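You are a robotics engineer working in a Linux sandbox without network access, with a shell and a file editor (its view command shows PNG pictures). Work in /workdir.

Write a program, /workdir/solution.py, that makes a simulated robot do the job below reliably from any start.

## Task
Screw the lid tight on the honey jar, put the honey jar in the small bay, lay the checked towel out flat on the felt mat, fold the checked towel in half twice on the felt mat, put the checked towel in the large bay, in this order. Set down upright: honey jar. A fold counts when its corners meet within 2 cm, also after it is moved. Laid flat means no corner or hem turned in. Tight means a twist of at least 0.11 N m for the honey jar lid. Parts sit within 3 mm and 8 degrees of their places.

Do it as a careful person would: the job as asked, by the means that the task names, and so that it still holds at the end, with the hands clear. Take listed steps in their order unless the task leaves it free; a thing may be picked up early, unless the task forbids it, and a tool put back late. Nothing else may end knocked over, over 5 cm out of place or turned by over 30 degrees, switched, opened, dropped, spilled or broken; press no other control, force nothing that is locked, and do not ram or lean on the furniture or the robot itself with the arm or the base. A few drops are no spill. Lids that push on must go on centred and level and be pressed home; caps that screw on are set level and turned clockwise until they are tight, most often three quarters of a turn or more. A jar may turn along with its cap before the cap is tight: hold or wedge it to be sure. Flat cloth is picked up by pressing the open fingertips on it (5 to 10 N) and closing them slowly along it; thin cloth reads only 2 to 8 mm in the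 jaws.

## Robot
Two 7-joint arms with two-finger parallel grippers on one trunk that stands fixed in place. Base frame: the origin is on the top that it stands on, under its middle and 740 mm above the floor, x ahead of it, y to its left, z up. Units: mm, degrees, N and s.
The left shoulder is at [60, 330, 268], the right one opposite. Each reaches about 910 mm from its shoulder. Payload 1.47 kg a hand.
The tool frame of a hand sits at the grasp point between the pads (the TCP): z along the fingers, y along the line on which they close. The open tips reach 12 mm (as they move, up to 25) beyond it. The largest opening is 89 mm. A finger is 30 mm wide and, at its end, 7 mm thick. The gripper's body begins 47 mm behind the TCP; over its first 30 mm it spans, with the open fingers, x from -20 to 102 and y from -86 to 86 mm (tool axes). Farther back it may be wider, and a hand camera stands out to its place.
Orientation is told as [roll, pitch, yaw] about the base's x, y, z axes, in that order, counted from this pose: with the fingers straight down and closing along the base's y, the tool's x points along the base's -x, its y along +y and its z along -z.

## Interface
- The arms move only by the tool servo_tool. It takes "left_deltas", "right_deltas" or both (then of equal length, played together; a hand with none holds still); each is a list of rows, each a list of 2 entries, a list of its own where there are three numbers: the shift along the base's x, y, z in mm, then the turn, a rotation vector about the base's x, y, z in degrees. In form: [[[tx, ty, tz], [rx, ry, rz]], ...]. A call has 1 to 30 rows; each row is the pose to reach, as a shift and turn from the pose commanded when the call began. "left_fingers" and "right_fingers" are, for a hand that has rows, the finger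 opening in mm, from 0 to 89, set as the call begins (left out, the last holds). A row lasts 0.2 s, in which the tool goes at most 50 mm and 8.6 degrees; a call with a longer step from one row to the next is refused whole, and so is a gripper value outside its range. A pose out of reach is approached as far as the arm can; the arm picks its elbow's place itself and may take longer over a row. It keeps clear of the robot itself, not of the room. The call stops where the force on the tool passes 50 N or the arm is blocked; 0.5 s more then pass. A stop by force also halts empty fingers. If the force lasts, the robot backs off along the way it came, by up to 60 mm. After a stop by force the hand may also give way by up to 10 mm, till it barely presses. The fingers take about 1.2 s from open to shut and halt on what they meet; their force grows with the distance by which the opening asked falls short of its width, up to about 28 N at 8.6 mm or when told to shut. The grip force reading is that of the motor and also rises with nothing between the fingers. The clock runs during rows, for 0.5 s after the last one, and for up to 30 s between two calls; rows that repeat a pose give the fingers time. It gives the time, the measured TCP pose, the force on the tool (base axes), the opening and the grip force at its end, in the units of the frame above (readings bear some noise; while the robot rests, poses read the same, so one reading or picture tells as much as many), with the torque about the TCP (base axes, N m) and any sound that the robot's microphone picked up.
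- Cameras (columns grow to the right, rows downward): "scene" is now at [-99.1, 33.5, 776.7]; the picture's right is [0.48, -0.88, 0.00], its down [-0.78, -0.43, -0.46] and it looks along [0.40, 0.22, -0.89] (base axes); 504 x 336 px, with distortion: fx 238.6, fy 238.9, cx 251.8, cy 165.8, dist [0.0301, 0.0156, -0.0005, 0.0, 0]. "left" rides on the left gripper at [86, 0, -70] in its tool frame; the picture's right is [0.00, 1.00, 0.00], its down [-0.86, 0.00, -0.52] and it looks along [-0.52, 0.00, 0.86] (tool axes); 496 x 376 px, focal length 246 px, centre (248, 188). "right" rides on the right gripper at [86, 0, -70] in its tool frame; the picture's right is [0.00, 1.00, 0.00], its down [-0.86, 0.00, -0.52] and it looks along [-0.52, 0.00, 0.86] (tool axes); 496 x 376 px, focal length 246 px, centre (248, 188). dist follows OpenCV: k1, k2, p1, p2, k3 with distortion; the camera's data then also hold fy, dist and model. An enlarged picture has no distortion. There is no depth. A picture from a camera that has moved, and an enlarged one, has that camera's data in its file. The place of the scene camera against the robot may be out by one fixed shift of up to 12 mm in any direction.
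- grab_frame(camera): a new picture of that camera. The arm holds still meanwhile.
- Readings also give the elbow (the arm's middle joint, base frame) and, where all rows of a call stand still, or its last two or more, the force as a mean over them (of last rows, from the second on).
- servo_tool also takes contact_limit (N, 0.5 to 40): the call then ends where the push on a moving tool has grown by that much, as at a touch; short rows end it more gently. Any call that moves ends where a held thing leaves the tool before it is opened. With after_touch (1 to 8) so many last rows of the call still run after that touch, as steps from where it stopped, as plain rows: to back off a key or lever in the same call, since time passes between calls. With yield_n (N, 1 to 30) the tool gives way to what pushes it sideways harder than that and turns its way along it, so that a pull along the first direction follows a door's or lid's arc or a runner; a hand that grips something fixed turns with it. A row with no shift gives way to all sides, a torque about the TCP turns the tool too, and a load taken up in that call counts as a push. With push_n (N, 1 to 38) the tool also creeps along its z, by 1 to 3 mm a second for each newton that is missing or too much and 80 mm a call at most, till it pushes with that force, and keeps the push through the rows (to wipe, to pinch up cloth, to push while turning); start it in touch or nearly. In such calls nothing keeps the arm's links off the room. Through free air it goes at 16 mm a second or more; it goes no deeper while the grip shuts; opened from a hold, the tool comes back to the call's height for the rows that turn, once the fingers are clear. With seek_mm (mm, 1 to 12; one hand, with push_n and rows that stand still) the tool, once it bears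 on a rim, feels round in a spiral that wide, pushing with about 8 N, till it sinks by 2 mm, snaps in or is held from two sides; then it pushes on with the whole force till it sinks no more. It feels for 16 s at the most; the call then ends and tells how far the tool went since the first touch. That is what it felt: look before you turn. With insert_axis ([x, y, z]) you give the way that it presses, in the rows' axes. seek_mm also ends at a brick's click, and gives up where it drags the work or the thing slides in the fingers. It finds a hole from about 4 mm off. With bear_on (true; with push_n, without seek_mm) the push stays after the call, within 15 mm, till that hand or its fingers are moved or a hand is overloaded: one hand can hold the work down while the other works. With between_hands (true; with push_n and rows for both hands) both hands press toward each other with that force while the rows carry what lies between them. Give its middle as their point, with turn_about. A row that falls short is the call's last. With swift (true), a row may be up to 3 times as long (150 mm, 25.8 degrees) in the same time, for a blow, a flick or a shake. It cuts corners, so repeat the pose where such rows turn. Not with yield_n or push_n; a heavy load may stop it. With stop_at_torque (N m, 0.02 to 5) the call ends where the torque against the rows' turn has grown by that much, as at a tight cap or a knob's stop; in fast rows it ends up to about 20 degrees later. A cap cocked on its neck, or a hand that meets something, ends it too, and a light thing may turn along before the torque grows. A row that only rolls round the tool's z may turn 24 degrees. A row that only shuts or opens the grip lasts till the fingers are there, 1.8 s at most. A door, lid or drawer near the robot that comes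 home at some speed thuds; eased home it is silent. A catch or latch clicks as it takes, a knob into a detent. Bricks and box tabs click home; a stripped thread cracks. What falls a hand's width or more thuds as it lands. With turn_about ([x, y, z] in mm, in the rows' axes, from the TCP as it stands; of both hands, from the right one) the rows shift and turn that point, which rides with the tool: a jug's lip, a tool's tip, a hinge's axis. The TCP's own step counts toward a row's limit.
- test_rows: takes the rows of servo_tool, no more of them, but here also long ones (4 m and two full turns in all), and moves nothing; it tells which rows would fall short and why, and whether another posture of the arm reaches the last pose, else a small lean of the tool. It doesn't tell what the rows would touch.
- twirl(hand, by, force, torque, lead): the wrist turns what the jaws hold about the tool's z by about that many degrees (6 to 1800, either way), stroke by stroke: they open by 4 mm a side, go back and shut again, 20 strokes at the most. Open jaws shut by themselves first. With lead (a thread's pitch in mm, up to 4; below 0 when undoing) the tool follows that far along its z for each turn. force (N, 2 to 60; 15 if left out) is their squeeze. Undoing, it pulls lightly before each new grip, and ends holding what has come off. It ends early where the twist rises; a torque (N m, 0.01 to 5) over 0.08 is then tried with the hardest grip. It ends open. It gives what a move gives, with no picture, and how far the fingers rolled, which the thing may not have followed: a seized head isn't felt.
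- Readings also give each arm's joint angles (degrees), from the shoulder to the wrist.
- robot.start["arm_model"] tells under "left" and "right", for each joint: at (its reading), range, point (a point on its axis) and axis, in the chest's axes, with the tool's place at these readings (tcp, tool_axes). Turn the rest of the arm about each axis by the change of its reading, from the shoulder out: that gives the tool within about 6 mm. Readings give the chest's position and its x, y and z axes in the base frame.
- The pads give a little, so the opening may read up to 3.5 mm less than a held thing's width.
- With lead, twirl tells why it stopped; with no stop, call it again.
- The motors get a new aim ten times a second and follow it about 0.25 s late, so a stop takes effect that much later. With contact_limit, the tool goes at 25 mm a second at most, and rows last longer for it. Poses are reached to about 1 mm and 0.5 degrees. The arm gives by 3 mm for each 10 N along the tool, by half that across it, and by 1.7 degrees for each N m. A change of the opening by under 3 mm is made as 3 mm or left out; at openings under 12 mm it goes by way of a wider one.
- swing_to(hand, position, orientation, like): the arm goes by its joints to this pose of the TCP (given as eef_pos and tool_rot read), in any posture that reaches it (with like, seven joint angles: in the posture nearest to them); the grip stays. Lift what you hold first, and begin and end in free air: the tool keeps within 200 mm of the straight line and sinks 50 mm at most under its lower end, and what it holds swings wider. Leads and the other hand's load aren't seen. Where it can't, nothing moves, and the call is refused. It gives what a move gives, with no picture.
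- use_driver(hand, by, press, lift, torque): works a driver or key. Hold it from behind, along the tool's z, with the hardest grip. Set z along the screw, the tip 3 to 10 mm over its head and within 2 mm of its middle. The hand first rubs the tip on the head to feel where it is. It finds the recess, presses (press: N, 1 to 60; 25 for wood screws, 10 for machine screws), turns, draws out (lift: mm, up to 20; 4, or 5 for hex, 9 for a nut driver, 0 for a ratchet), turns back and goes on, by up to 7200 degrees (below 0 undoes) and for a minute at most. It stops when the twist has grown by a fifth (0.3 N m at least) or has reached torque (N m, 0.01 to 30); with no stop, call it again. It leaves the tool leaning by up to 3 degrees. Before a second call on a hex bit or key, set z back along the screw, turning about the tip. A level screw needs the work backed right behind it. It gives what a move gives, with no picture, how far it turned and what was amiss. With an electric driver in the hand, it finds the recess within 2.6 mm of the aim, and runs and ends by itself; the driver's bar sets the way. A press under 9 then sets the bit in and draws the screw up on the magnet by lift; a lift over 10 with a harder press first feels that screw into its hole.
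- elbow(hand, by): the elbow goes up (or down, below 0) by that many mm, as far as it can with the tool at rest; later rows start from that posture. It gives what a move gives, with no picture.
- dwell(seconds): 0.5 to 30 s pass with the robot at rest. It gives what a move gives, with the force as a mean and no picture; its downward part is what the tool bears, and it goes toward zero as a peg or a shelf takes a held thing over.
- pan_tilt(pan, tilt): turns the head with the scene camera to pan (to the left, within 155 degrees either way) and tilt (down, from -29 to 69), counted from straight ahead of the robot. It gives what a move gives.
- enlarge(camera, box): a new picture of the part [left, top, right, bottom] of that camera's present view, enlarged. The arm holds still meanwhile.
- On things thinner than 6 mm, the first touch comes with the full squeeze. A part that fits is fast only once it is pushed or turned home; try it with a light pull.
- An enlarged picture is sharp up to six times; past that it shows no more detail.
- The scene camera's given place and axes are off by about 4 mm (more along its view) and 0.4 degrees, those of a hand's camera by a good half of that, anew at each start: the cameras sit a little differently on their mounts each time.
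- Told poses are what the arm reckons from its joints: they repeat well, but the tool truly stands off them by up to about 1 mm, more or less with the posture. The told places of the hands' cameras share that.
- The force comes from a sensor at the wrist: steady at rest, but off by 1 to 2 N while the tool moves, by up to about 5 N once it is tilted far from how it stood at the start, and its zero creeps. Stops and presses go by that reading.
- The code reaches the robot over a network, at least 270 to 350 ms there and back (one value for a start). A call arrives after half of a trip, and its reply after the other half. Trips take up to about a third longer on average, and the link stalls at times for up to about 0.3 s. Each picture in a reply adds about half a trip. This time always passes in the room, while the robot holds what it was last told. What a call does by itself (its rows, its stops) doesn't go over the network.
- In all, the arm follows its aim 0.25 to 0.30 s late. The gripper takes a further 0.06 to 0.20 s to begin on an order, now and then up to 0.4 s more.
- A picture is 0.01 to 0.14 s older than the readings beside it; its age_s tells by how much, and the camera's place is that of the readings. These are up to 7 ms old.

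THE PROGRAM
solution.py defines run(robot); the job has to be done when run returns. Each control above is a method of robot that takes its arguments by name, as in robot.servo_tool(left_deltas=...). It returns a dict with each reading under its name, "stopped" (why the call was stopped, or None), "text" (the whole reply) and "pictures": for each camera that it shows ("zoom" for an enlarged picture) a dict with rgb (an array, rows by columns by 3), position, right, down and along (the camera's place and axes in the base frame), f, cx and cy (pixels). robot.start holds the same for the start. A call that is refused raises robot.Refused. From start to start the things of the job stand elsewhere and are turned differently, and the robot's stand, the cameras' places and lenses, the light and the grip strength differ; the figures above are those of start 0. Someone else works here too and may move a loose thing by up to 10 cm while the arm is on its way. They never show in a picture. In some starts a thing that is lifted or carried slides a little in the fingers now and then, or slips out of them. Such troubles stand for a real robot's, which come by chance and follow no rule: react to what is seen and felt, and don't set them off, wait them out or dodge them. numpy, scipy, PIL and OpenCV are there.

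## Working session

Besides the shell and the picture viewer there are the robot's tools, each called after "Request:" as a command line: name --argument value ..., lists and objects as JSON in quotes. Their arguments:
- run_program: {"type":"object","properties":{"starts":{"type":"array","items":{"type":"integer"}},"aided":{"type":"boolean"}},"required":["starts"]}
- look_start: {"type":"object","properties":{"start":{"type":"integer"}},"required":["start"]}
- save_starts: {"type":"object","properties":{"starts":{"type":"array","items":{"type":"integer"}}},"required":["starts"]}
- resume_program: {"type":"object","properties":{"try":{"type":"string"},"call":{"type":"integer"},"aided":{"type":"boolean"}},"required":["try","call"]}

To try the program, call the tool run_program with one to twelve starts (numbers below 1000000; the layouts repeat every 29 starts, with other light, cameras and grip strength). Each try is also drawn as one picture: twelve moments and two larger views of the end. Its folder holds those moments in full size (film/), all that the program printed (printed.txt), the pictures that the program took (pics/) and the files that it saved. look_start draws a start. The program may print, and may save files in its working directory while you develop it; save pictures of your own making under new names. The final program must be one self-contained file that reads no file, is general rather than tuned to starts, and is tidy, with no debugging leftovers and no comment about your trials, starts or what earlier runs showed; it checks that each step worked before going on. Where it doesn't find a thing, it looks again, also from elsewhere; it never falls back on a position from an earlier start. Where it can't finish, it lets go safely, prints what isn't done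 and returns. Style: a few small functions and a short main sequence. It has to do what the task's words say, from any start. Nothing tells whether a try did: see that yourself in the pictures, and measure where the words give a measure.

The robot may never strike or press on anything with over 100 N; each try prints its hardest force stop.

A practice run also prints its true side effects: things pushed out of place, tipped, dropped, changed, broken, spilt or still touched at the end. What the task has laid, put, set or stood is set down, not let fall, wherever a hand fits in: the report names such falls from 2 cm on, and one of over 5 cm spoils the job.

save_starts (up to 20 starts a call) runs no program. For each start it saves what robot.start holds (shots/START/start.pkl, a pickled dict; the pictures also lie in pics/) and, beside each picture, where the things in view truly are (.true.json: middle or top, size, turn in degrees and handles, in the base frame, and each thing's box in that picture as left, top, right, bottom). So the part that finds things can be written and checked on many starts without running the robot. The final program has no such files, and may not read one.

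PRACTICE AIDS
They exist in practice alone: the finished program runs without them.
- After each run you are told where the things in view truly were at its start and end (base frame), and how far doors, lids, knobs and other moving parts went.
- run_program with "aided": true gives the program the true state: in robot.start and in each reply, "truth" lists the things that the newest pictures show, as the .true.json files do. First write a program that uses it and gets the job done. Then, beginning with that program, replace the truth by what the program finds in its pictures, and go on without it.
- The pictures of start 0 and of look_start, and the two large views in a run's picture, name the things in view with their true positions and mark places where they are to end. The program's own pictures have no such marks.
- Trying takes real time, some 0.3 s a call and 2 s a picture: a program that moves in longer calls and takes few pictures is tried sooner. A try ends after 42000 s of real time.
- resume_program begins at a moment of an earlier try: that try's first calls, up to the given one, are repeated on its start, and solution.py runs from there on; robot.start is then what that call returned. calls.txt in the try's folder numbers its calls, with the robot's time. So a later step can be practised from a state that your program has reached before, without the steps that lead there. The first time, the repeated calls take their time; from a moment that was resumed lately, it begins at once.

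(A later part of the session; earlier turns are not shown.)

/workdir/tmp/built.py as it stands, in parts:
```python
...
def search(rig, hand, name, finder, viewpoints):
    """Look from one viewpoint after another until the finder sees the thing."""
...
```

```bash
cd /workdir; python3 tmp/sum.py 065; cat > tmp/f3.py <<'E'
import sys,re,json,numpy as np,glob
run=sys.argv[1];only=sys.argv[2:]
def calls_of(d):
    calls=[];C=None;top=''
    for l in open(d+'/log.txt'):
        if l.startswith('#'):calls.append(dict(h=l,C=C,w={},notes=[],top=top))
        elif '* checked towel' in l:C=calls[-1]['C']=np.array(json.loads(l.split('checked towel')[1].split(' open')[0]));top=calls[-1]['top']=l.split('top=')[1].strip()
        elif re.match(r' +[lr] \[',l):calls[-1]['w'][l.split()[0]]=(re.search(r'w=([\d.]+)',l)[1],np.array(re.search(r'\[([^]]*)\]',l)[1].split(),float).round().astype(int).tolist())
        elif l.startswith('>>>') and calls:calls[-1]['notes'].append(l[4:].strip()[:70])
        elif l.startswith('      ! stopped'):calls[-1]['notes'].append(l.strip()[:50])
    return calls
if __name__=='__main__':
  for d in sorted(glob.glob(f'/workdir/runs/{run}_start*')):
    if only and d.split('start')[-1] not in only:continue
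    calls=calls_of(d)
    i=[k for k,c in enumerate(calls) if 'jut_corners' in c['h'] or 'carry_edge' in c['h'] and 0]
    if not i:continue
    C0=calls[i[0]]['C'];order=sorted(range(4),key=lambda k:(-(C0[k,1]>C0[:,1].mean()).astype(int),-C0[k,2]))
    print('==',d.split('start')[-1],[l for l in open(d+'/log.txt') if 'VARIANT' in l][0][12:].strip())
    last=None
    for c in calls[i[0]-4:i[0]+32]:
        X=c['C'][order].tolist()
        if X!=last or c['notes']:print(c['h'].split()[0],c['h'].split()[4][:9],str(X).replace(' ',''),c['top'],str(c['w']).replace(' ','').replace("'",''),*c['notes'])
        last=X
E
python3 tmp/f3.py 065 32 36 39
```

```text
== 30: sp469 sp442 tr184/205/222 #59near455:2,1 #78flat1.04:9,13,12,4:4 #80<brink 525.1260986328125> sp438 #113<corners [545.2 -89.7] 2.5 [ 0.4  0.2 17.3]> #122<lower [521.6  67.3] 45.42929169489549> #136SECOND183x228(gap 37) #161CLAMP4.0(gap 34) #171<TROUBLE late>
== 32: sp470 sp386 tr219/219/216 #57near461:20,1 sp431 tr222/222/222 #87near459:2,2 #106flat1.04:1,6,3,8:3 #108<brink 574.9148559570312> sp436 #141<corners [592.4 -90.4] 2.0 [-3.5 -3.  18.2]> #150<lower [486.3  -6. ] 10.349755844667298> #164SECOND180x242(gap 22) #181<TROUBLE late>
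== 36: sp469 sp405 tr259/252/243 #59near459:2,2 #78flat1.05:8,11,5,12:4 #80<brink 524.9555970875873> sp438 #113<corners [548.2 -90.3] 2.6 [ 2.9 -2.2 17. ]> #122<lower [523.7  47.6] 52.807799223121975> #136SECOND192x203(gap 38) #136<the second fold is not even> #138<TROUBLE the second fold is not even ['fold_and_s> #138<DONE>
== 37: sp470 #30<stopped in row 3 (right hand): the force on the > #36<TROUBLE stopped in row 3 (right hand): the force> #36<DONE>
== 39: sp421 sp468 sp434 tr222/226/228 #74near456:2,1 #93flat1.04:3,16,8,9:4 #95<brink 524.7240600585938> sp438 #128<corners [541.5 -88.9] 1.9 [-4.3 -1.1 19.3]> #137<lower [412.3  -2.5] 8.778868046798516> #151SECOND184x245(gap 35) #163<TROUBLE late>
== 42: sp469 sp394 tr226/222/202 #61near361:4,0 sp350 sp469 sp430 tr218/224/229 #126near459:1,3 #145flat1.03:2,9,7,4:4 #147<brink 524.3489205821203> sp435 #166<TROUBLE late>
== 43: sp408 sp469 sp413 tr209/222/230 #76near444:2,1 #95flat1.04:8,10,9,8:8 #97<brink 574.9758173981269> sp435 #130<corners [594.6 -89.6] 2.3 [-1.3 -1.6 18.2]> #139<lower [441.2 -13.7] 12.747515360828709> #153SECOND236x256(gap 118) #153<the second fold is not even> #155<TROUBLE the second fold is not even ['fold_and_s> #155<DONE>
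== 45: sp470 sp428 tr214/230/244 #57near425:8,1 sp400 tr214/230/240 #87near428:4,3 sp411 tr214/230/241 #117near461:5,3 #136flat1.01:-9,16,8,9:14 sp430 tr214/230/244 #166near458:0,2 #185flat1.04:6,12,5,7:15 #191<TROUBLE late>
== 46: sp469 sp424 tr221/207/187 #59near370:2,3 sp366 tr217/217/214 #89near458:0,3 #108flat1.04:3,11,8,8:8 #110<brink 525.1915283203125> sp438 #143<corners [548.8 -89.7] 2.5 [ 2.9 -3.3 17.3]> #152<lower [502.   63.5] 57.35931829551647> #166SECOND182x211(gap 21) #166<the second fold is not even> #168<TROUBLE the second fold is not even ['fold_and_s> #168<DONE>
== 47: sp469 sp440 tr238/237/236 #89near461:5,2 #108flat1.04:10,10,6,14:8 #110<brink 573.9290771484375> sp434 #143<corners [593.9 -89.9] 2.4 [-1.1 -2.2 18.3]> #152<lower [461.4  55. ] 100.0> #155<TROUBLE late>
== 49: sp470 sp441 tr237/239/240 #57near454:2,3 #76flat1.04:-4,10,11,11:5 #78<brink 575.3163452148438> sp436 #111<corners [592.6 -89.9] 2.4 [-2.8 -1.5 17.5]> #120<lower [480.   -1.6] 29.20459791430952> #134SECOND222x241(gap 63) #134<the second fold is not even> #136<TROUBLE the second fold is not even ['fold_and_s> #136<DONE>
== 51: sp470 sp440 tr227/226/226 #57near457:1,0 #76flat1.04:6,12,8,9:3 #78<brink 573.8385513249796> sp438 #111<corners [597.8 -90.5] 2.3 [ 4.3 -0.6 16.8]> #120<lower [482.3  69.6] 100.0> #134SECOND192x191(gap 34) #134<the second fold is not even> #136<TROUBLE the second fold is not even ['fold_and_s> #136<DONE>
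== 32 {'jut': 17, 'apex': 260, 'arc': 135, 'dz': -6, 'turn': 90}
#128 overview< [[495,344,16],[497,349,4],[499,-105,6],[498,-106,4]] 24 {}
#129 carry<car [[438,344,37],[415,346,32],[434,-106,34],[414,-104,35]] 195 {l:(2.6,[412,338,204]),r:(2.6,[412,-96,205])}
#130 carry<dra [[613,342,-94],[591,341,-98],[656,-107,-98],[637,-105,-97]] 64 {l:(2.6,[595,332,74]),r:(2.6,[648,-96,73])}
#131 carry<dra [[535,356,16],[535,361,4],[591,-89,1],[589,-89,-6]] 24 {l:(2.6,[392,333,33]),r:(2.6,[445,-97,34])}
#140 clamp_cor [[535,356,16],[535,361,4],[591,-88,5],[590,-90,4]] 24 {l:(2.0,[600,-75,9])}
#141 clamp_cor [[535,356,16],[535,361,4],[591,-88,5],[590,-90,4]] 24 {} corners [592.4 -90.4] 2.0 [-3.5 -3.  18.2]
#142 carry_end [[535,356,16],[535,361,4],[590,-58,75],[589,-60,74]] 94 {l:(2.0,[599,-45,79]),r:(2.6,[444,-68,104])}
#143 fold_acro [[535,356,16],[535,361,4],[591,-58,75],[590,-60,74]] 94 {}
#144 fold_acro [[483,-19,73],[481,-52,68],[471,-56,475],[471,-57,474]] 492 {l:(2.0,[478,-44,484]),r:(2.6,[325,-45,488])}
#145 overview< [[483,-18,73],[480,-52,68],[471,-56,475],[471,-57,474]] 492 {}
#146 overview< [[483,-19,73],[481,-51,68],[471,-56,475],[471,-57,474]] 492 {}
#147 carry_end [[485,10,4],[476,-1,5],[469,250,180],[469,249,178]] 197 {l:(2.0,[476,262,189]),r:(2.6,[325,260,194])}
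#149 carry_end [[485,10,4],[476,-1,5],[471,95,140],[470,94,139]] 158 {l:(2.0,[478,107,150]),r:(2.6,[324,106,152])}
#150 fold_acro [[485,10,4],[476,-1,5],[471,95,140],[470,94,139]] 158 {} lower [486.3  -6. ] 10.349755844667298
#151 carry_end [[485,10,4],[476,-1,5],[482,-3,25],[482,-4,23]] 43 {l:(2.0,[489,9,34]),r:(2.6,[336,8,39])}
#152 fold_acro [[485,10,4],[476,-1,5],[482,-3,24],[482,-4,23]] 43 {}
#153 fold_acro [[485,10,4],[476,-1,5],[482,-3,25],[482,-4,23]] 43 {r:(2.6,[336,8,36])}
#154 fold_acro [[485,10,4],[476,-1,5],[478,-11,21],[477,-10,14]] 28 {l:(15.8,[488,8,33])}
#155 fold_acro [[485,10,4],[476,-1,5],[480,-12,9],[480,-11,4]] 26 {l:(15.8,[549,29,114])}
#156 slip_off< [[485,10,4],[476,-1,5],[481,-12,9],[480,-11,4]] 25 {r:(21.4,[336,8,36])}
== 36 {'jut': 23, 'apex': 226, 'arc': 175, 'dz': -6, 'turn': 90}
#100 overview< [[449,294,5],[447,296,4],[446,-159,11],[447,-162,5]] 23 {}
#101 carry<car [[370,294,33],[364,296,34],[376,-157,35],[374,-161,32]] 196 {l:(2.9,[361,286,205]),r:(2.9,[361,-149,205])}
#102 carry<dra [[555,344,-99],[549,344,-99],[610,-105,-97],[607,-109,-99]] 64 {l:(2.9,[545,334,73]),r:(2.9,[598,-96,74])}
#103 carry<dra [[492,360,3],[491,361,1],[546,-89,5],[547,-92,-4]] 24 {l:(2.9,[348,335,34]),r:(2.9,[400,-97,33])}
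#104 release<j [[492,360,3],[491,361,1],[546,-89,4],[547,-92,-4]] 23 {l:(30.1,[348,335,34])}
#112 clamp_cor [[492,360,3],[491,361,1],[546,-89,5],[548,-91,3]] 23 {l:(2.6,[550,-74,8])}
#113 clamp_cor [[492,360,3],[491,361,1],[546,-89,5],[548,-91,3]] 23 {} corners [548.2 -90.3] 2.6 [ 2.9 -2.2 17. ]
#114 carry_end [[492,360,3],[491,361,1],[547,-60,75],[548,-62,74]] 93 {l:(2.6,[550,-44,79]),r:(2.9,[401,-67,103])}
#116 fold_acro [[454,-47,95],[455,-50,92],[418,-56,475],[420,-58,473]] 499 {l:(2.6,[419,-43,483]),r:(2.9,[275,-46,488])}
#117 overview< [[454,-49,95],[455,-52,92],[418,-56,475],[420,-58,473]] 499 {}
#118 overview< [[453,-52,96],[454,-56,92],[418,-56,475],[420,-58,473]] 499 {}
#119 carry_end [[474,70,4],[459,45,6],[419,215,215],[421,214,214]] 240 {l:(2.6,[420,228,224]),r:(2.9,[274,227,227])}
#120 fold_acro [[474,70,4],[459,45,6],[419,214,215],[421,213,214]] 240 {}
#121 carry_end [[474,70,4],[459,45,6],[419,94,180],[421,92,179]] 205 {l:(2.6,[420,107,189]),r:(2.9,[274,104,195])}
#122 fold_acro [[474,70,4],[459,45,6],[419,94,180],[421,92,179]] 206 {} lower [523.7  47.6] 52.807799223121975
#123 carry_end [[475,70,4],[460,44,6],[454,44,25],[456,43,24]] 54 {l:(2.6,[455,57,34]),r:(2.9,[309,55,38])}
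#124 fold_acro [[475,70,4],[460,44,6],[454,44,26],[456,43,24]] 54 {}
#126 fold_acro [[475,70,4],[460,44,5],[452,39,23],[455,40,17]] 48 {l:(15.7,[455,58,34])}
#127 fold_acro [[475,70,4],[460,44,6],[453,38,9],[454,38,6]] 34 {l:(15.7,[515,78,114])}
#128 slip_off< [[475,70,4],[460,44,6],[453,38,10],[454,38,5]] 33 {r:(21.8,[309,55,35])}
#129 slip_off< [[475,70,4],[460,44,6],[453,39,10],[454,38,6]] 33 {r:(21.8,[309,54,110])}
== 39 {'jut': 17, 'apex': 226, 'arc': 135, 'dz': 2, 'turn': -90}
#115 overview< [[447,296,9],[446,298,4],[448,-158,7],[446,-159,4]] 24 {}
#116 carry<car [[368,297,34],[361,298,32],[385,-156,35],[355,-156,31]] 196 {l:(3.2,[359,287,205]),r:(2.9,[360,-148,205])}
#117 carry<dra [[552,345,-97],[544,344,-99],[621,-104,-96],[586,-104,-97]] 65 {l:(3.2,[545,334,74]),r:(2.9,[598,-98,75])}
#118 carry<dra [[486,362,8],[486,362,2],[542,-89,1],[540,-91,-5]] 23 {l:(2.9,[342,334,32]),r:(2.9,[394,-96,32])}
#127 clamp_cor [[486,362,8],[486,362,2],[543,-87,3],[542,-90,2]] 23 {l:(1.9,[550,-72,8])}
#128 clamp_cor [[486,362,8],[486,362,2],[543,-87,3],[542,-90,2]] 23 {} corners [541.5 -88.9] 1.9 [-4.3 -1.1 19.3]
#129 carry_end [[486,362,8],[486,362,2],[542,-56,74],[541,-59,72]] 92 {l:(1.9,[549,-41,77]),r:(2.9,[393,-66,102])}
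#130 fold_acro [[486,362,8],[486,362,2],[542,-57,74],[541,-59,72]] 92 {}
#131 fold_acro [[411,-32,68],[404,-34,64],[422,-56,475],[421,-58,473]] 492 {l:(1.9,[427,-43,484]),r:(2.9,[274,-45,497])}
#132 overview< [[411,-33,68],[404,-35,64],[422,-56,475],[421,-58,473]] 492 {}
#133 overview< [[411,-33,68],[404,-36,64],[422,-56,475],[421,-58,473]] 492 {}
#134 carry_end [[413,16,4],[403,1,5],[421,217,213],[420,215,211]] 231 {l:(1.9,[426,230,223]),r:(2.9,[273,226,236])}
#135 fold_acro [[413,16,4],[403,1,5],[420,216,213],[420,215,212]] 231 {}
#136 carry_end [[413,16,4],[403,1,5],[421,94,140],[420,92,138]] 157 {l:(1.9,[426,108,149]),r:(2.9,[273,104,160])}
#137 fold_acro [[413,16,4],[403,1,5],[421,94,140],[420,92,138]] 157 {} lower [412.3  -2.5] 8.778868046798516
#138 carry_end [[413,16,4],[403,1,5],[411,2,25],[410,0,23]] 42 {l:(1.9,[417,16,34]),r:(2.9,[263,12,47])}
#140 fold_acro [[413,16,4],[403,1,5],[410,2,25],[410,0,23]] 42 {r:(2.9,[262,12,36])}
#141 fold_acro [[413,16,4],[403,1,6],[403,-12,18],[405,-3,6]] 33 {l:(16.0,[417,16,34])}
#142 fold_acro [[413,16,4],[403,1,6],[402,-15,19],[405,-3,6]] 33 {l:(16.0,[477,35,114])}
#144 slip_off< [[413,16,4],[403,1,6],[403,-15,18],[405,-3,6]] 33 {r:(21.8,[262,11,111])}
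```

```bash
cd /workdir; cat mont.py | head -20; ls runs/065_start36/my | tr '\n' ' '; python3 mont.py tmp/m.png 3 0.9 runs/065_start36/my/{118_zoom,120_left,122_left,124_left}.png runs/065_start32/my/{146_zoom,148_left,150_left,152_left}.png runs/065_start36/my/136_left.png
```

```text
import sys
from PIL import Image, ImageDraw
def mont(files,out,cols=3,scale=1.0):
    ims=[Image.open(f).convert('RGB') for f in files]
    ims=[im.resize((int(im.width*scale),int(im.height*scale)),Image.LANCZOS) if scale!=1 else im for im in ims]
    W=max(i.width for i in ims);H=max(i.height for i in ims)
    rows=(len(ims)+cols-1)//cols
    m=Image.new('RGB',(W*cols,H*rows))
    d=ImageDraw.Draw(m)
    for i,im in enumerate(ims):
        m.paste(im,((i%cols)*W,(i//cols)*H))
        t='/'.join(files[i].split('/')[-3:]).replace('/pics','')
        d.rectangle([(i%cols)*W,(i//cols)*H,(i%cols)*W+6*len(t)+4,(i//cols)*H+12],fill=(0,0,0))
        d.text(((i%cols)*W+2,(i//cols)*H),t,fill=(255,255,0))
    m.save(out)
if __name__=='__main__':
    mont(sys.argv[4:],sys.argv[1],int(sys.argv[2]),float(sys.argv[3]))
003_left.json 003_left.png 005_left.json 005_left.png 007_left.json 007_left.png 009_left.json 009_left.png 018_right.json 018_right.png 020_right.json 020_right.png 031_zoom.json 031_zoom.png 038_left.json 038_left.png 049_zoom.json 049_zoom.png 055_left.json 055_left.png 059_right.json 059_right.png 078_left.json 078_left.png 080_left.json 080_left.png 082_left.json 082_left.png 089_right.json 089_right.png 100_zoom.json 100_zoom.png 107_left.json 107_left.png 109_left.json 109_left.png 111_left.json 111_left.png 113_left.json 113_left.png 115_left.json 115_left.png 118_zoom.json 118_zoom.png 120_left.json 120_left.png 122_left.json 122_left.png 124_left.json 124_left.png 136_left.json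 136_left.png 
```

View /workdir/tmp/m.png

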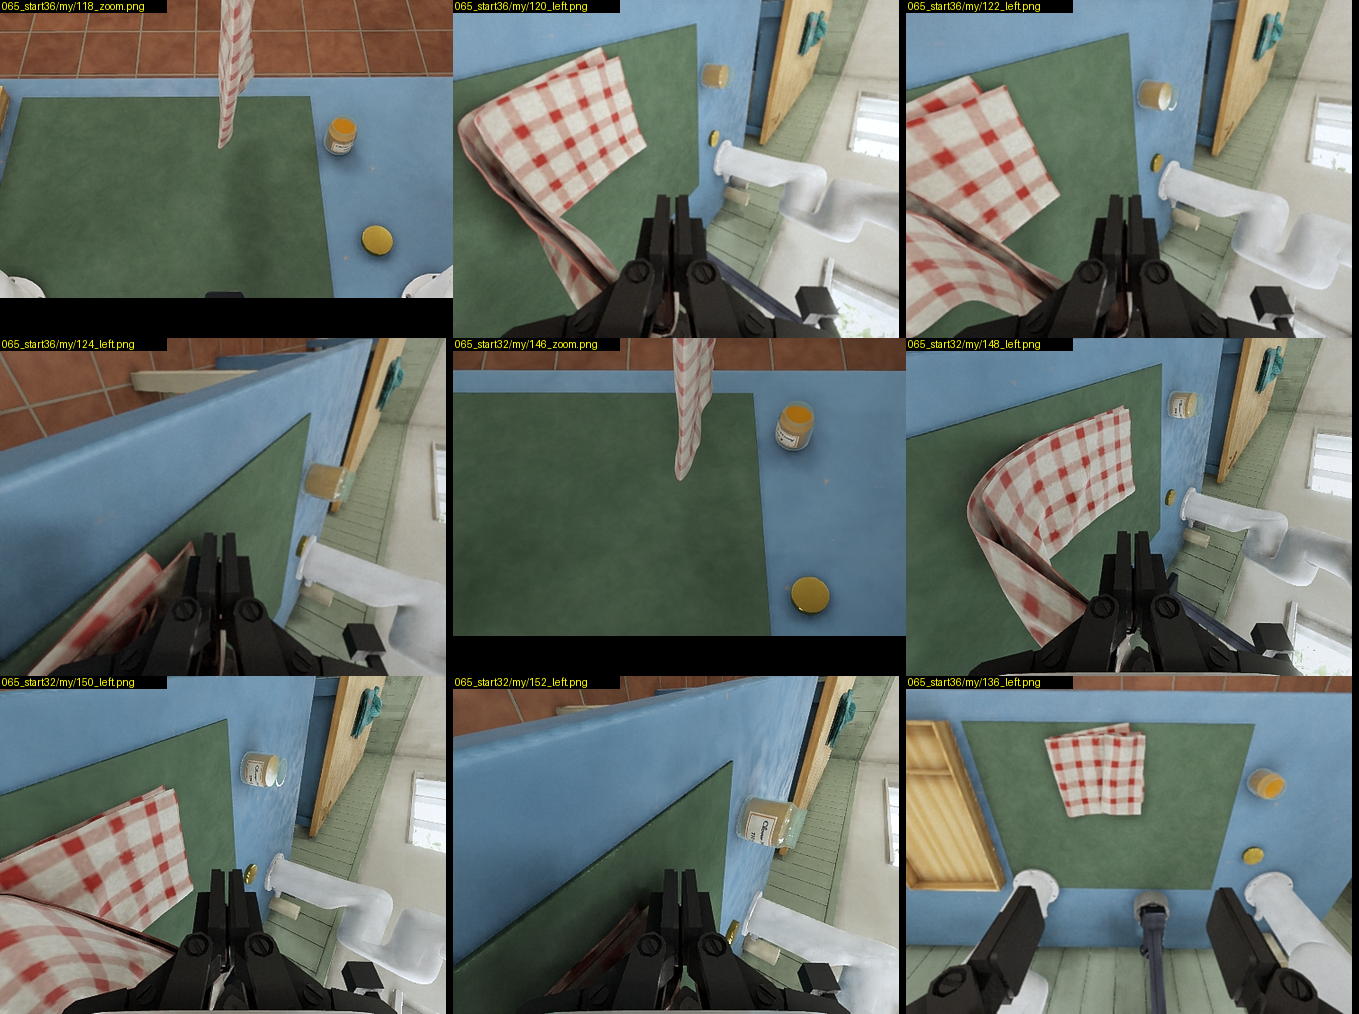

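```bash
cd /workdir; python3 tmp/f3.py 065 30 43 46 47 49 51 | grep -v "overview\|carry<car\|release\|clamp_cor" | cut -c1-170 | awk '/^==/{print;n=0;next}{n++; if(n>1)print}'
```

```text
== 30 {'jut': 20, 'apex': 226, 'arc': 135, 'dz': -6, 'turn': 90}
#103 carry<dra [[489,364,2],[487,362,1],[544,-89,-4],[540,-91,-10]] 24 {l:(2.5,[344,334,33]),r:(2.8,[398,-97,34])}
#114 carry_end [[489,364,2],[487,362,1],[545,-59,73],[543,-61,72]] 93 {l:(2.5,[549,-44,76]),r:(2.8,[398,-67,103])}
#116 fold_acro [[473,-35,99],[472,-33,95],[421,-54,476],[420,-55,474]] 501 {l:(2.5,[424,-41,484]),r:(2.8,[274,-45,488])}
#119 carry_end [[482,86,4],[473,53,5],[420,216,215],[419,215,214]] 241 {l:(2.5,[422,229,224]),r:(2.8,[275,226,228])}
#120 fold_acro [[482,86,4],[473,53,5],[421,216,216],[419,215,214]] 241 {}
#121 carry_end [[482,86,4],[473,53,5],[422,95,141],[420,93,139]] 167 {l:(2.5,[424,108,148]),r:(2.8,[275,105,154])}
#122 fold_acro [[482,86,4],[473,53,5],[421,95,141],[420,93,139]] 167 {} lower [521.6  67.3] 45.42929169489549
#123 carry_end [[482,86,4],[473,53,7],[470,56,26],[468,55,24]] 53 {l:(2.5,[472,69,34]),r:(2.8,[323,66,38])}
#124 fold_acro [[482,86,4],[473,53,6],[470,56,26],[468,55,24]] 53 {}
#126 fold_acro [[482,86,4],[473,53,7],[468,53,16],[467,52,14]] 50 {l:(16.4,[471,69,34])}
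#127 fold_acro [[482,86,4],[473,53,4],[469,52,9],[468,55,6]] 46 {l:(16.4,[531,90,114])}
#128 slip_off< [[482,86,4],[473,53,4],[469,53,9],[468,55,6]] 45 {r:(21.7,[323,66,36])}
#129 slip_off< [[482,86,4],[473,53,4],[469,51,9],[468,55,6]] 45 {r:(21.7,[322,66,111])}
== 43 {'jut': 20, 'apex': 226, 'arc': 175, 'dz': 2, 'turn': 90}
#120 carry<dra [[541,357,7],[538,362,1],[594,-94,4],[591,-91,-6]] 23 {l:(2.9,[396,332,33]),r:(2.9,[448,-97,31])}
#131 carry_end [[541,357,7],[538,362,1],[593,-64,72],[591,-61,72]] 91 {l:(2.3,[600,-43,77]),r:(2.9,[448,-67,101])}
#132 fold_acro [[541,357,7],[538,362,1],[594,-64,73],[591,-61,73]] 91 {}
#133 fold_acro [[493,-43,91],[472,-37,66],[471,-61,472],[468,-58,473]] 496 {l:(2.3,[475,-43,484]),r:(2.9,[325,-46,496])}
#136 carry_end [[506,61,4],[464,-1,7],[471,211,211],[469,213,211]] 236 {l:(2.3,[475,229,223]),r:(2.9,[325,226,237])}
#138 carry_end [[506,61,4],[464,-1,7],[471,90,177],[469,92,178]] 203 {l:(2.3,[476,108,189]),r:(2.9,[326,106,201])}
#139 fold_acro [[506,61,4],[464,-1,7],[471,90,177],[469,92,178]] 203 {} lower [441.2 -13.7] 12.747515360828709
#140 carry_end [[506,61,4],[464,-1,6],[438,-16,22],[435,-13,23]] 48 {l:(2.3,[442,2,35]),r:(2.9,[291,-1,45])}
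#141 fold_acro [[506,61,4],[464,-1,6],[437,-15,22],[434,-13,23]] 48 {}
#143 fold_acro [[506,61,4],[464,-1,6],[431,-25,13],[433,-15,15]] 43 {l:(16.4,[441,3,35])}
#144 fold_acro [[506,61,4],[464,-1,6],[430,-26,13],[432,-16,14]] 43 {l:(16.4,[501,23,114])}
#146 slip_off< [[506,61,4],[464,-1,6],[428,-28,10],[432,-16,14]] 42 {r:(21.6,[290,0,111])}
== 46 {'jut': 23, 'apex': 226, 'arc': 135, 'dz': 10, 'turn': 90}
#133 carry<dra [[493,361,5],[492,361,1],[547,-89,-3],[547,-89,-4]] 24 {l:(2.5,[348,335,32]),r:(2.8,[402,-97,32])}
#144 carry_end [[493,361,5],[492,361,1],[547,-58,75],[547,-58,75]] 93 {l:(2.5,[550,-44,79]),r:(2.8,[401,-67,102])}
#145 fold_acro [[493,361,5],[492,361,1],[547,-59,75],[547,-59,74]] 93 {}
#146 fold_acro [[444,7,92],[445,-8,90],[420,-57,474],[420,-56,474]] 497 {l:(2.5,[421,-44,483]),r:(2.8,[276,-45,504])}
#149 carry_end [[444,73,4],[445,57,6],[420,214,214],[421,215,214]] 237 {l:(2.5,[422,228,223]),r:(2.8,[275,226,244])}
#150 fold_acro [[444,73,4],[445,57,6],[420,214,215],[420,215,214]] 238 {}
#151 carry_end [[444,73,4],[445,58,6],[420,92,140],[421,93,140]] 164 {l:(2.5,[422,106,149]),r:(2.8,[276,104,169])}
#152 fold_acro [[444,73,4],[445,58,6],[420,92,140],[420,93,140]] 164 {} lower [502.   63.5] 57.35931829551647
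#153 carry_end [[444,73,4],[445,58,6],[438,58,26],[438,59,26]] 52 {l:(2.5,[438,72,35]),r:(2.8,[292,70,54])}
#155 fold_acro [[444,73,4],[445,58,6],[437,58,27],[437,59,26]] 52 {r:(2.8,[293,70,35])}
#156 fold_acro [[444,73,4],[445,58,5],[433,50,22],[433,52,21]] 44 {l:(15.5,[438,72,35])}
#157 fold_acro [[444,73,4],[445,58,6],[436,53,7],[437,54,6]] 36 {l:(15.5,[499,92,114])}
== 47 {'jut': 20, 'apex': 260, 'arc': 135, 'dz': 10, 'turn': -90}
#133 carry<dra [[541,363,5],[538,359,3],[594,-90,-2],[592,-93,-4]] 25 {l:(2.9,[395,331,34]),r:(2.9,[447,-97,33])}
#144 carry_end [[541,362,4],[538,359,3],[593,-58,75],[592,-62,73]] 93 {l:(2.4,[599,-43,78]),r:(2.9,[446,-66,103])}
#145 fold_acro [[541,362,4],[538,359,3],[593,-59,75],[592,-62,73]] 93 {}
#146 fold_acro [[497,-7,94],[481,-10,90],[468,-56,476],[467,-59,473]] 500 {l:(2.4,[472,-43,484]),r:(2.9,[322,-45,504])}
#149 carry_end [[492,88,4],[463,55,4],[468,248,180],[468,246,177]] 204 {l:(2.4,[471,262,189]),r:(2.9,[321,260,210])}
#150 fold_acro [[492,88,4],[463,55,4],[468,249,180],[468,246,177]] 204 {}
#151 carry_end [[492,88,4],[463,55,4],[468,93,141],[468,91,138]] 166 {l:(2.4,[471,107,150]),r:(2.9,[321,106,170])}
#152 fold_acro [[492,88,4],[463,55,4],[468,93,140],[467,91,138]] 165 {} lower [461.4  55. ] 100.0
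#153 carry_end [[492,88,4],[463,55,4],[458,58,24],[458,55,22]] 50 {l:(2.4,[461,71,34]),r:(2.9,[312,69,54])}
#154 fold_acro [[492,88,4],[463,55,4],[458,58,25],[458,55,22]] 50 {}
#155 fold_acro [[492,88,4],[463,55,4],[458,58,25],[458,55,22]] 50 {r:(2.9,[311,69,35])} TROUBLE late
== 49 {'jut': 17, 'apex': 226, 'arc': 175, 'dz': 10, 'turn': -90}
#101 carry<dra [[538,360,5],[535,361,4],[591,-92,-3],[587,-89,-8]] 23 {l:(2.7,[392,333,33]),r:(2.7,[445,-97,32])}
#112 carry_end [[538,360,5],[535,361,4],[592,-60,72],[590,-59,72]] 92 {l:(2.4,[600,-44,77]),r:(2.7,[445,-67,102])}
#113 fold_acro [[538,360,5],[535,361,4],[592,-61,72],[590,-59,72]] 92 {}
#114 fold_acro [[470,-34,83],[457,-39,72],[471,-58,474],[469,-57,474]] 495 {l:(2.4,[477,-44,484]),r:(2.7,[325,-45,505])}
#117 carry_end [[480,39,4],[451,7,4],[470,214,212],[468,215,213]] 234 {l:(2.4,[476,229,223]),r:(2.7,[325,226,244])}
#118 fold_acro [[480,39,4],[451,7,4],[470,213,212],[468,215,212]] 234 {}
#119 carry_end [[480,39,4],[451,7,4],[471,91,178],[469,93,178]] 199 {l:(2.4,[477,106,189]),r:(2.7,[324,105,209])}
#120 fold_acro [[480,39,4],[451,7,4],[471,91,178],[469,93,178]] 199 {} lower [480.   -1.6] 29.20459791430952
#121 carry_end [[480,39,4],[451,7,4],[447,8,24],[445,9,24]] 59 {l:(2.4,[452,23,35]),r:(2.7,[300,21,54])}
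#122 fold_acro [[480,39,4],[451,7,4],[447,8,24],[444,9,24]] 59 {}
#123 fold_acro [[480,38,4],[450,7,4],[446,8,24],[444,9,24]] 59 {r:(2.7,[300,21,36])}
#124 fold_acro [[480,38,4],[450,7,4],[443,6,14],[441,8,14]] 55 {l:(16.5,[452,23,35])}
#125 fold_acro [[480,38,4],[450,7,4],[437,0,5],[435,9,6]] 46 {l:(16.5,[512,43,114])}
#126 slip_off< [[480,38,4],[451,7,4],[436,-1,4],[433,7,4]] 45 {r:(21.6,[301,21,36])}
#127 slip_off< [[480,38,4],[451,7,4],[434,-6,4],[431,4,4]] 44 {r:(21.6,[300,21,111])}
== 51 {'jut': 23, 'apex': 260, 'arc': 175, 'dz': 10, 'turn': -90}
#101 carry<dra [[543,365,4],[541,363,1],[596,-87,1],[593,-91,-8]] 24 {l:(2.9,[397,334,33]),r:(2.3,[451,-98,31])}
#112 carry_end [[543,365,4],[541,363,1],[594,-57,73],[595,-60,72]] 92 {l:(2.3,[597,-44,76]),r:(2.3,[450,-68,102])}
#113 fold_acro [[543,365,4],[541,363,1],[595,-57,74],[596,-60,72]] 92 {}
#114 fold_acro [[491,-6,94],[482,-8,89],[466,-38,478],[468,-40,475]] 501 {l:(2.3,[468,-26,485]),r:(2.3,[323,-30,504])}
#117 carry_end [[498,91,4],[483,71,5],[466,267,182],[467,265,180]] 207 {l:(2.3,[467,278,189]),r:(2.3,[322,276,210])}
#119 carry_end [[498,90,4],[483,71,5],[466,112,182],[467,110,180]] 207 {l:(2.3,[467,124,189]),r:(2.3,[322,121,210])}
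#120 fold_acro [[498,90,4],[483,71,5],[466,112,182],[467,110,180]] 207 {} lower [482.3  69.6] 100.0
#121 carry_end [[498,90,4],[483,71,5],[476,75,27],[477,73,25]] 56 {l:(2.3,[477,86,34]),r:(2.3,[332,83,54])}
#124 fold_acro [[498,90,4],[483,71,4],[471,66,26],[473,66,22]] 50 {l:(16.5,[477,86,34])}
#125 fold_acro [[498,90,4],[483,71,5],[476,64,9],[476,64,5]] 50 {l:(16.5,[537,107,114])}
```

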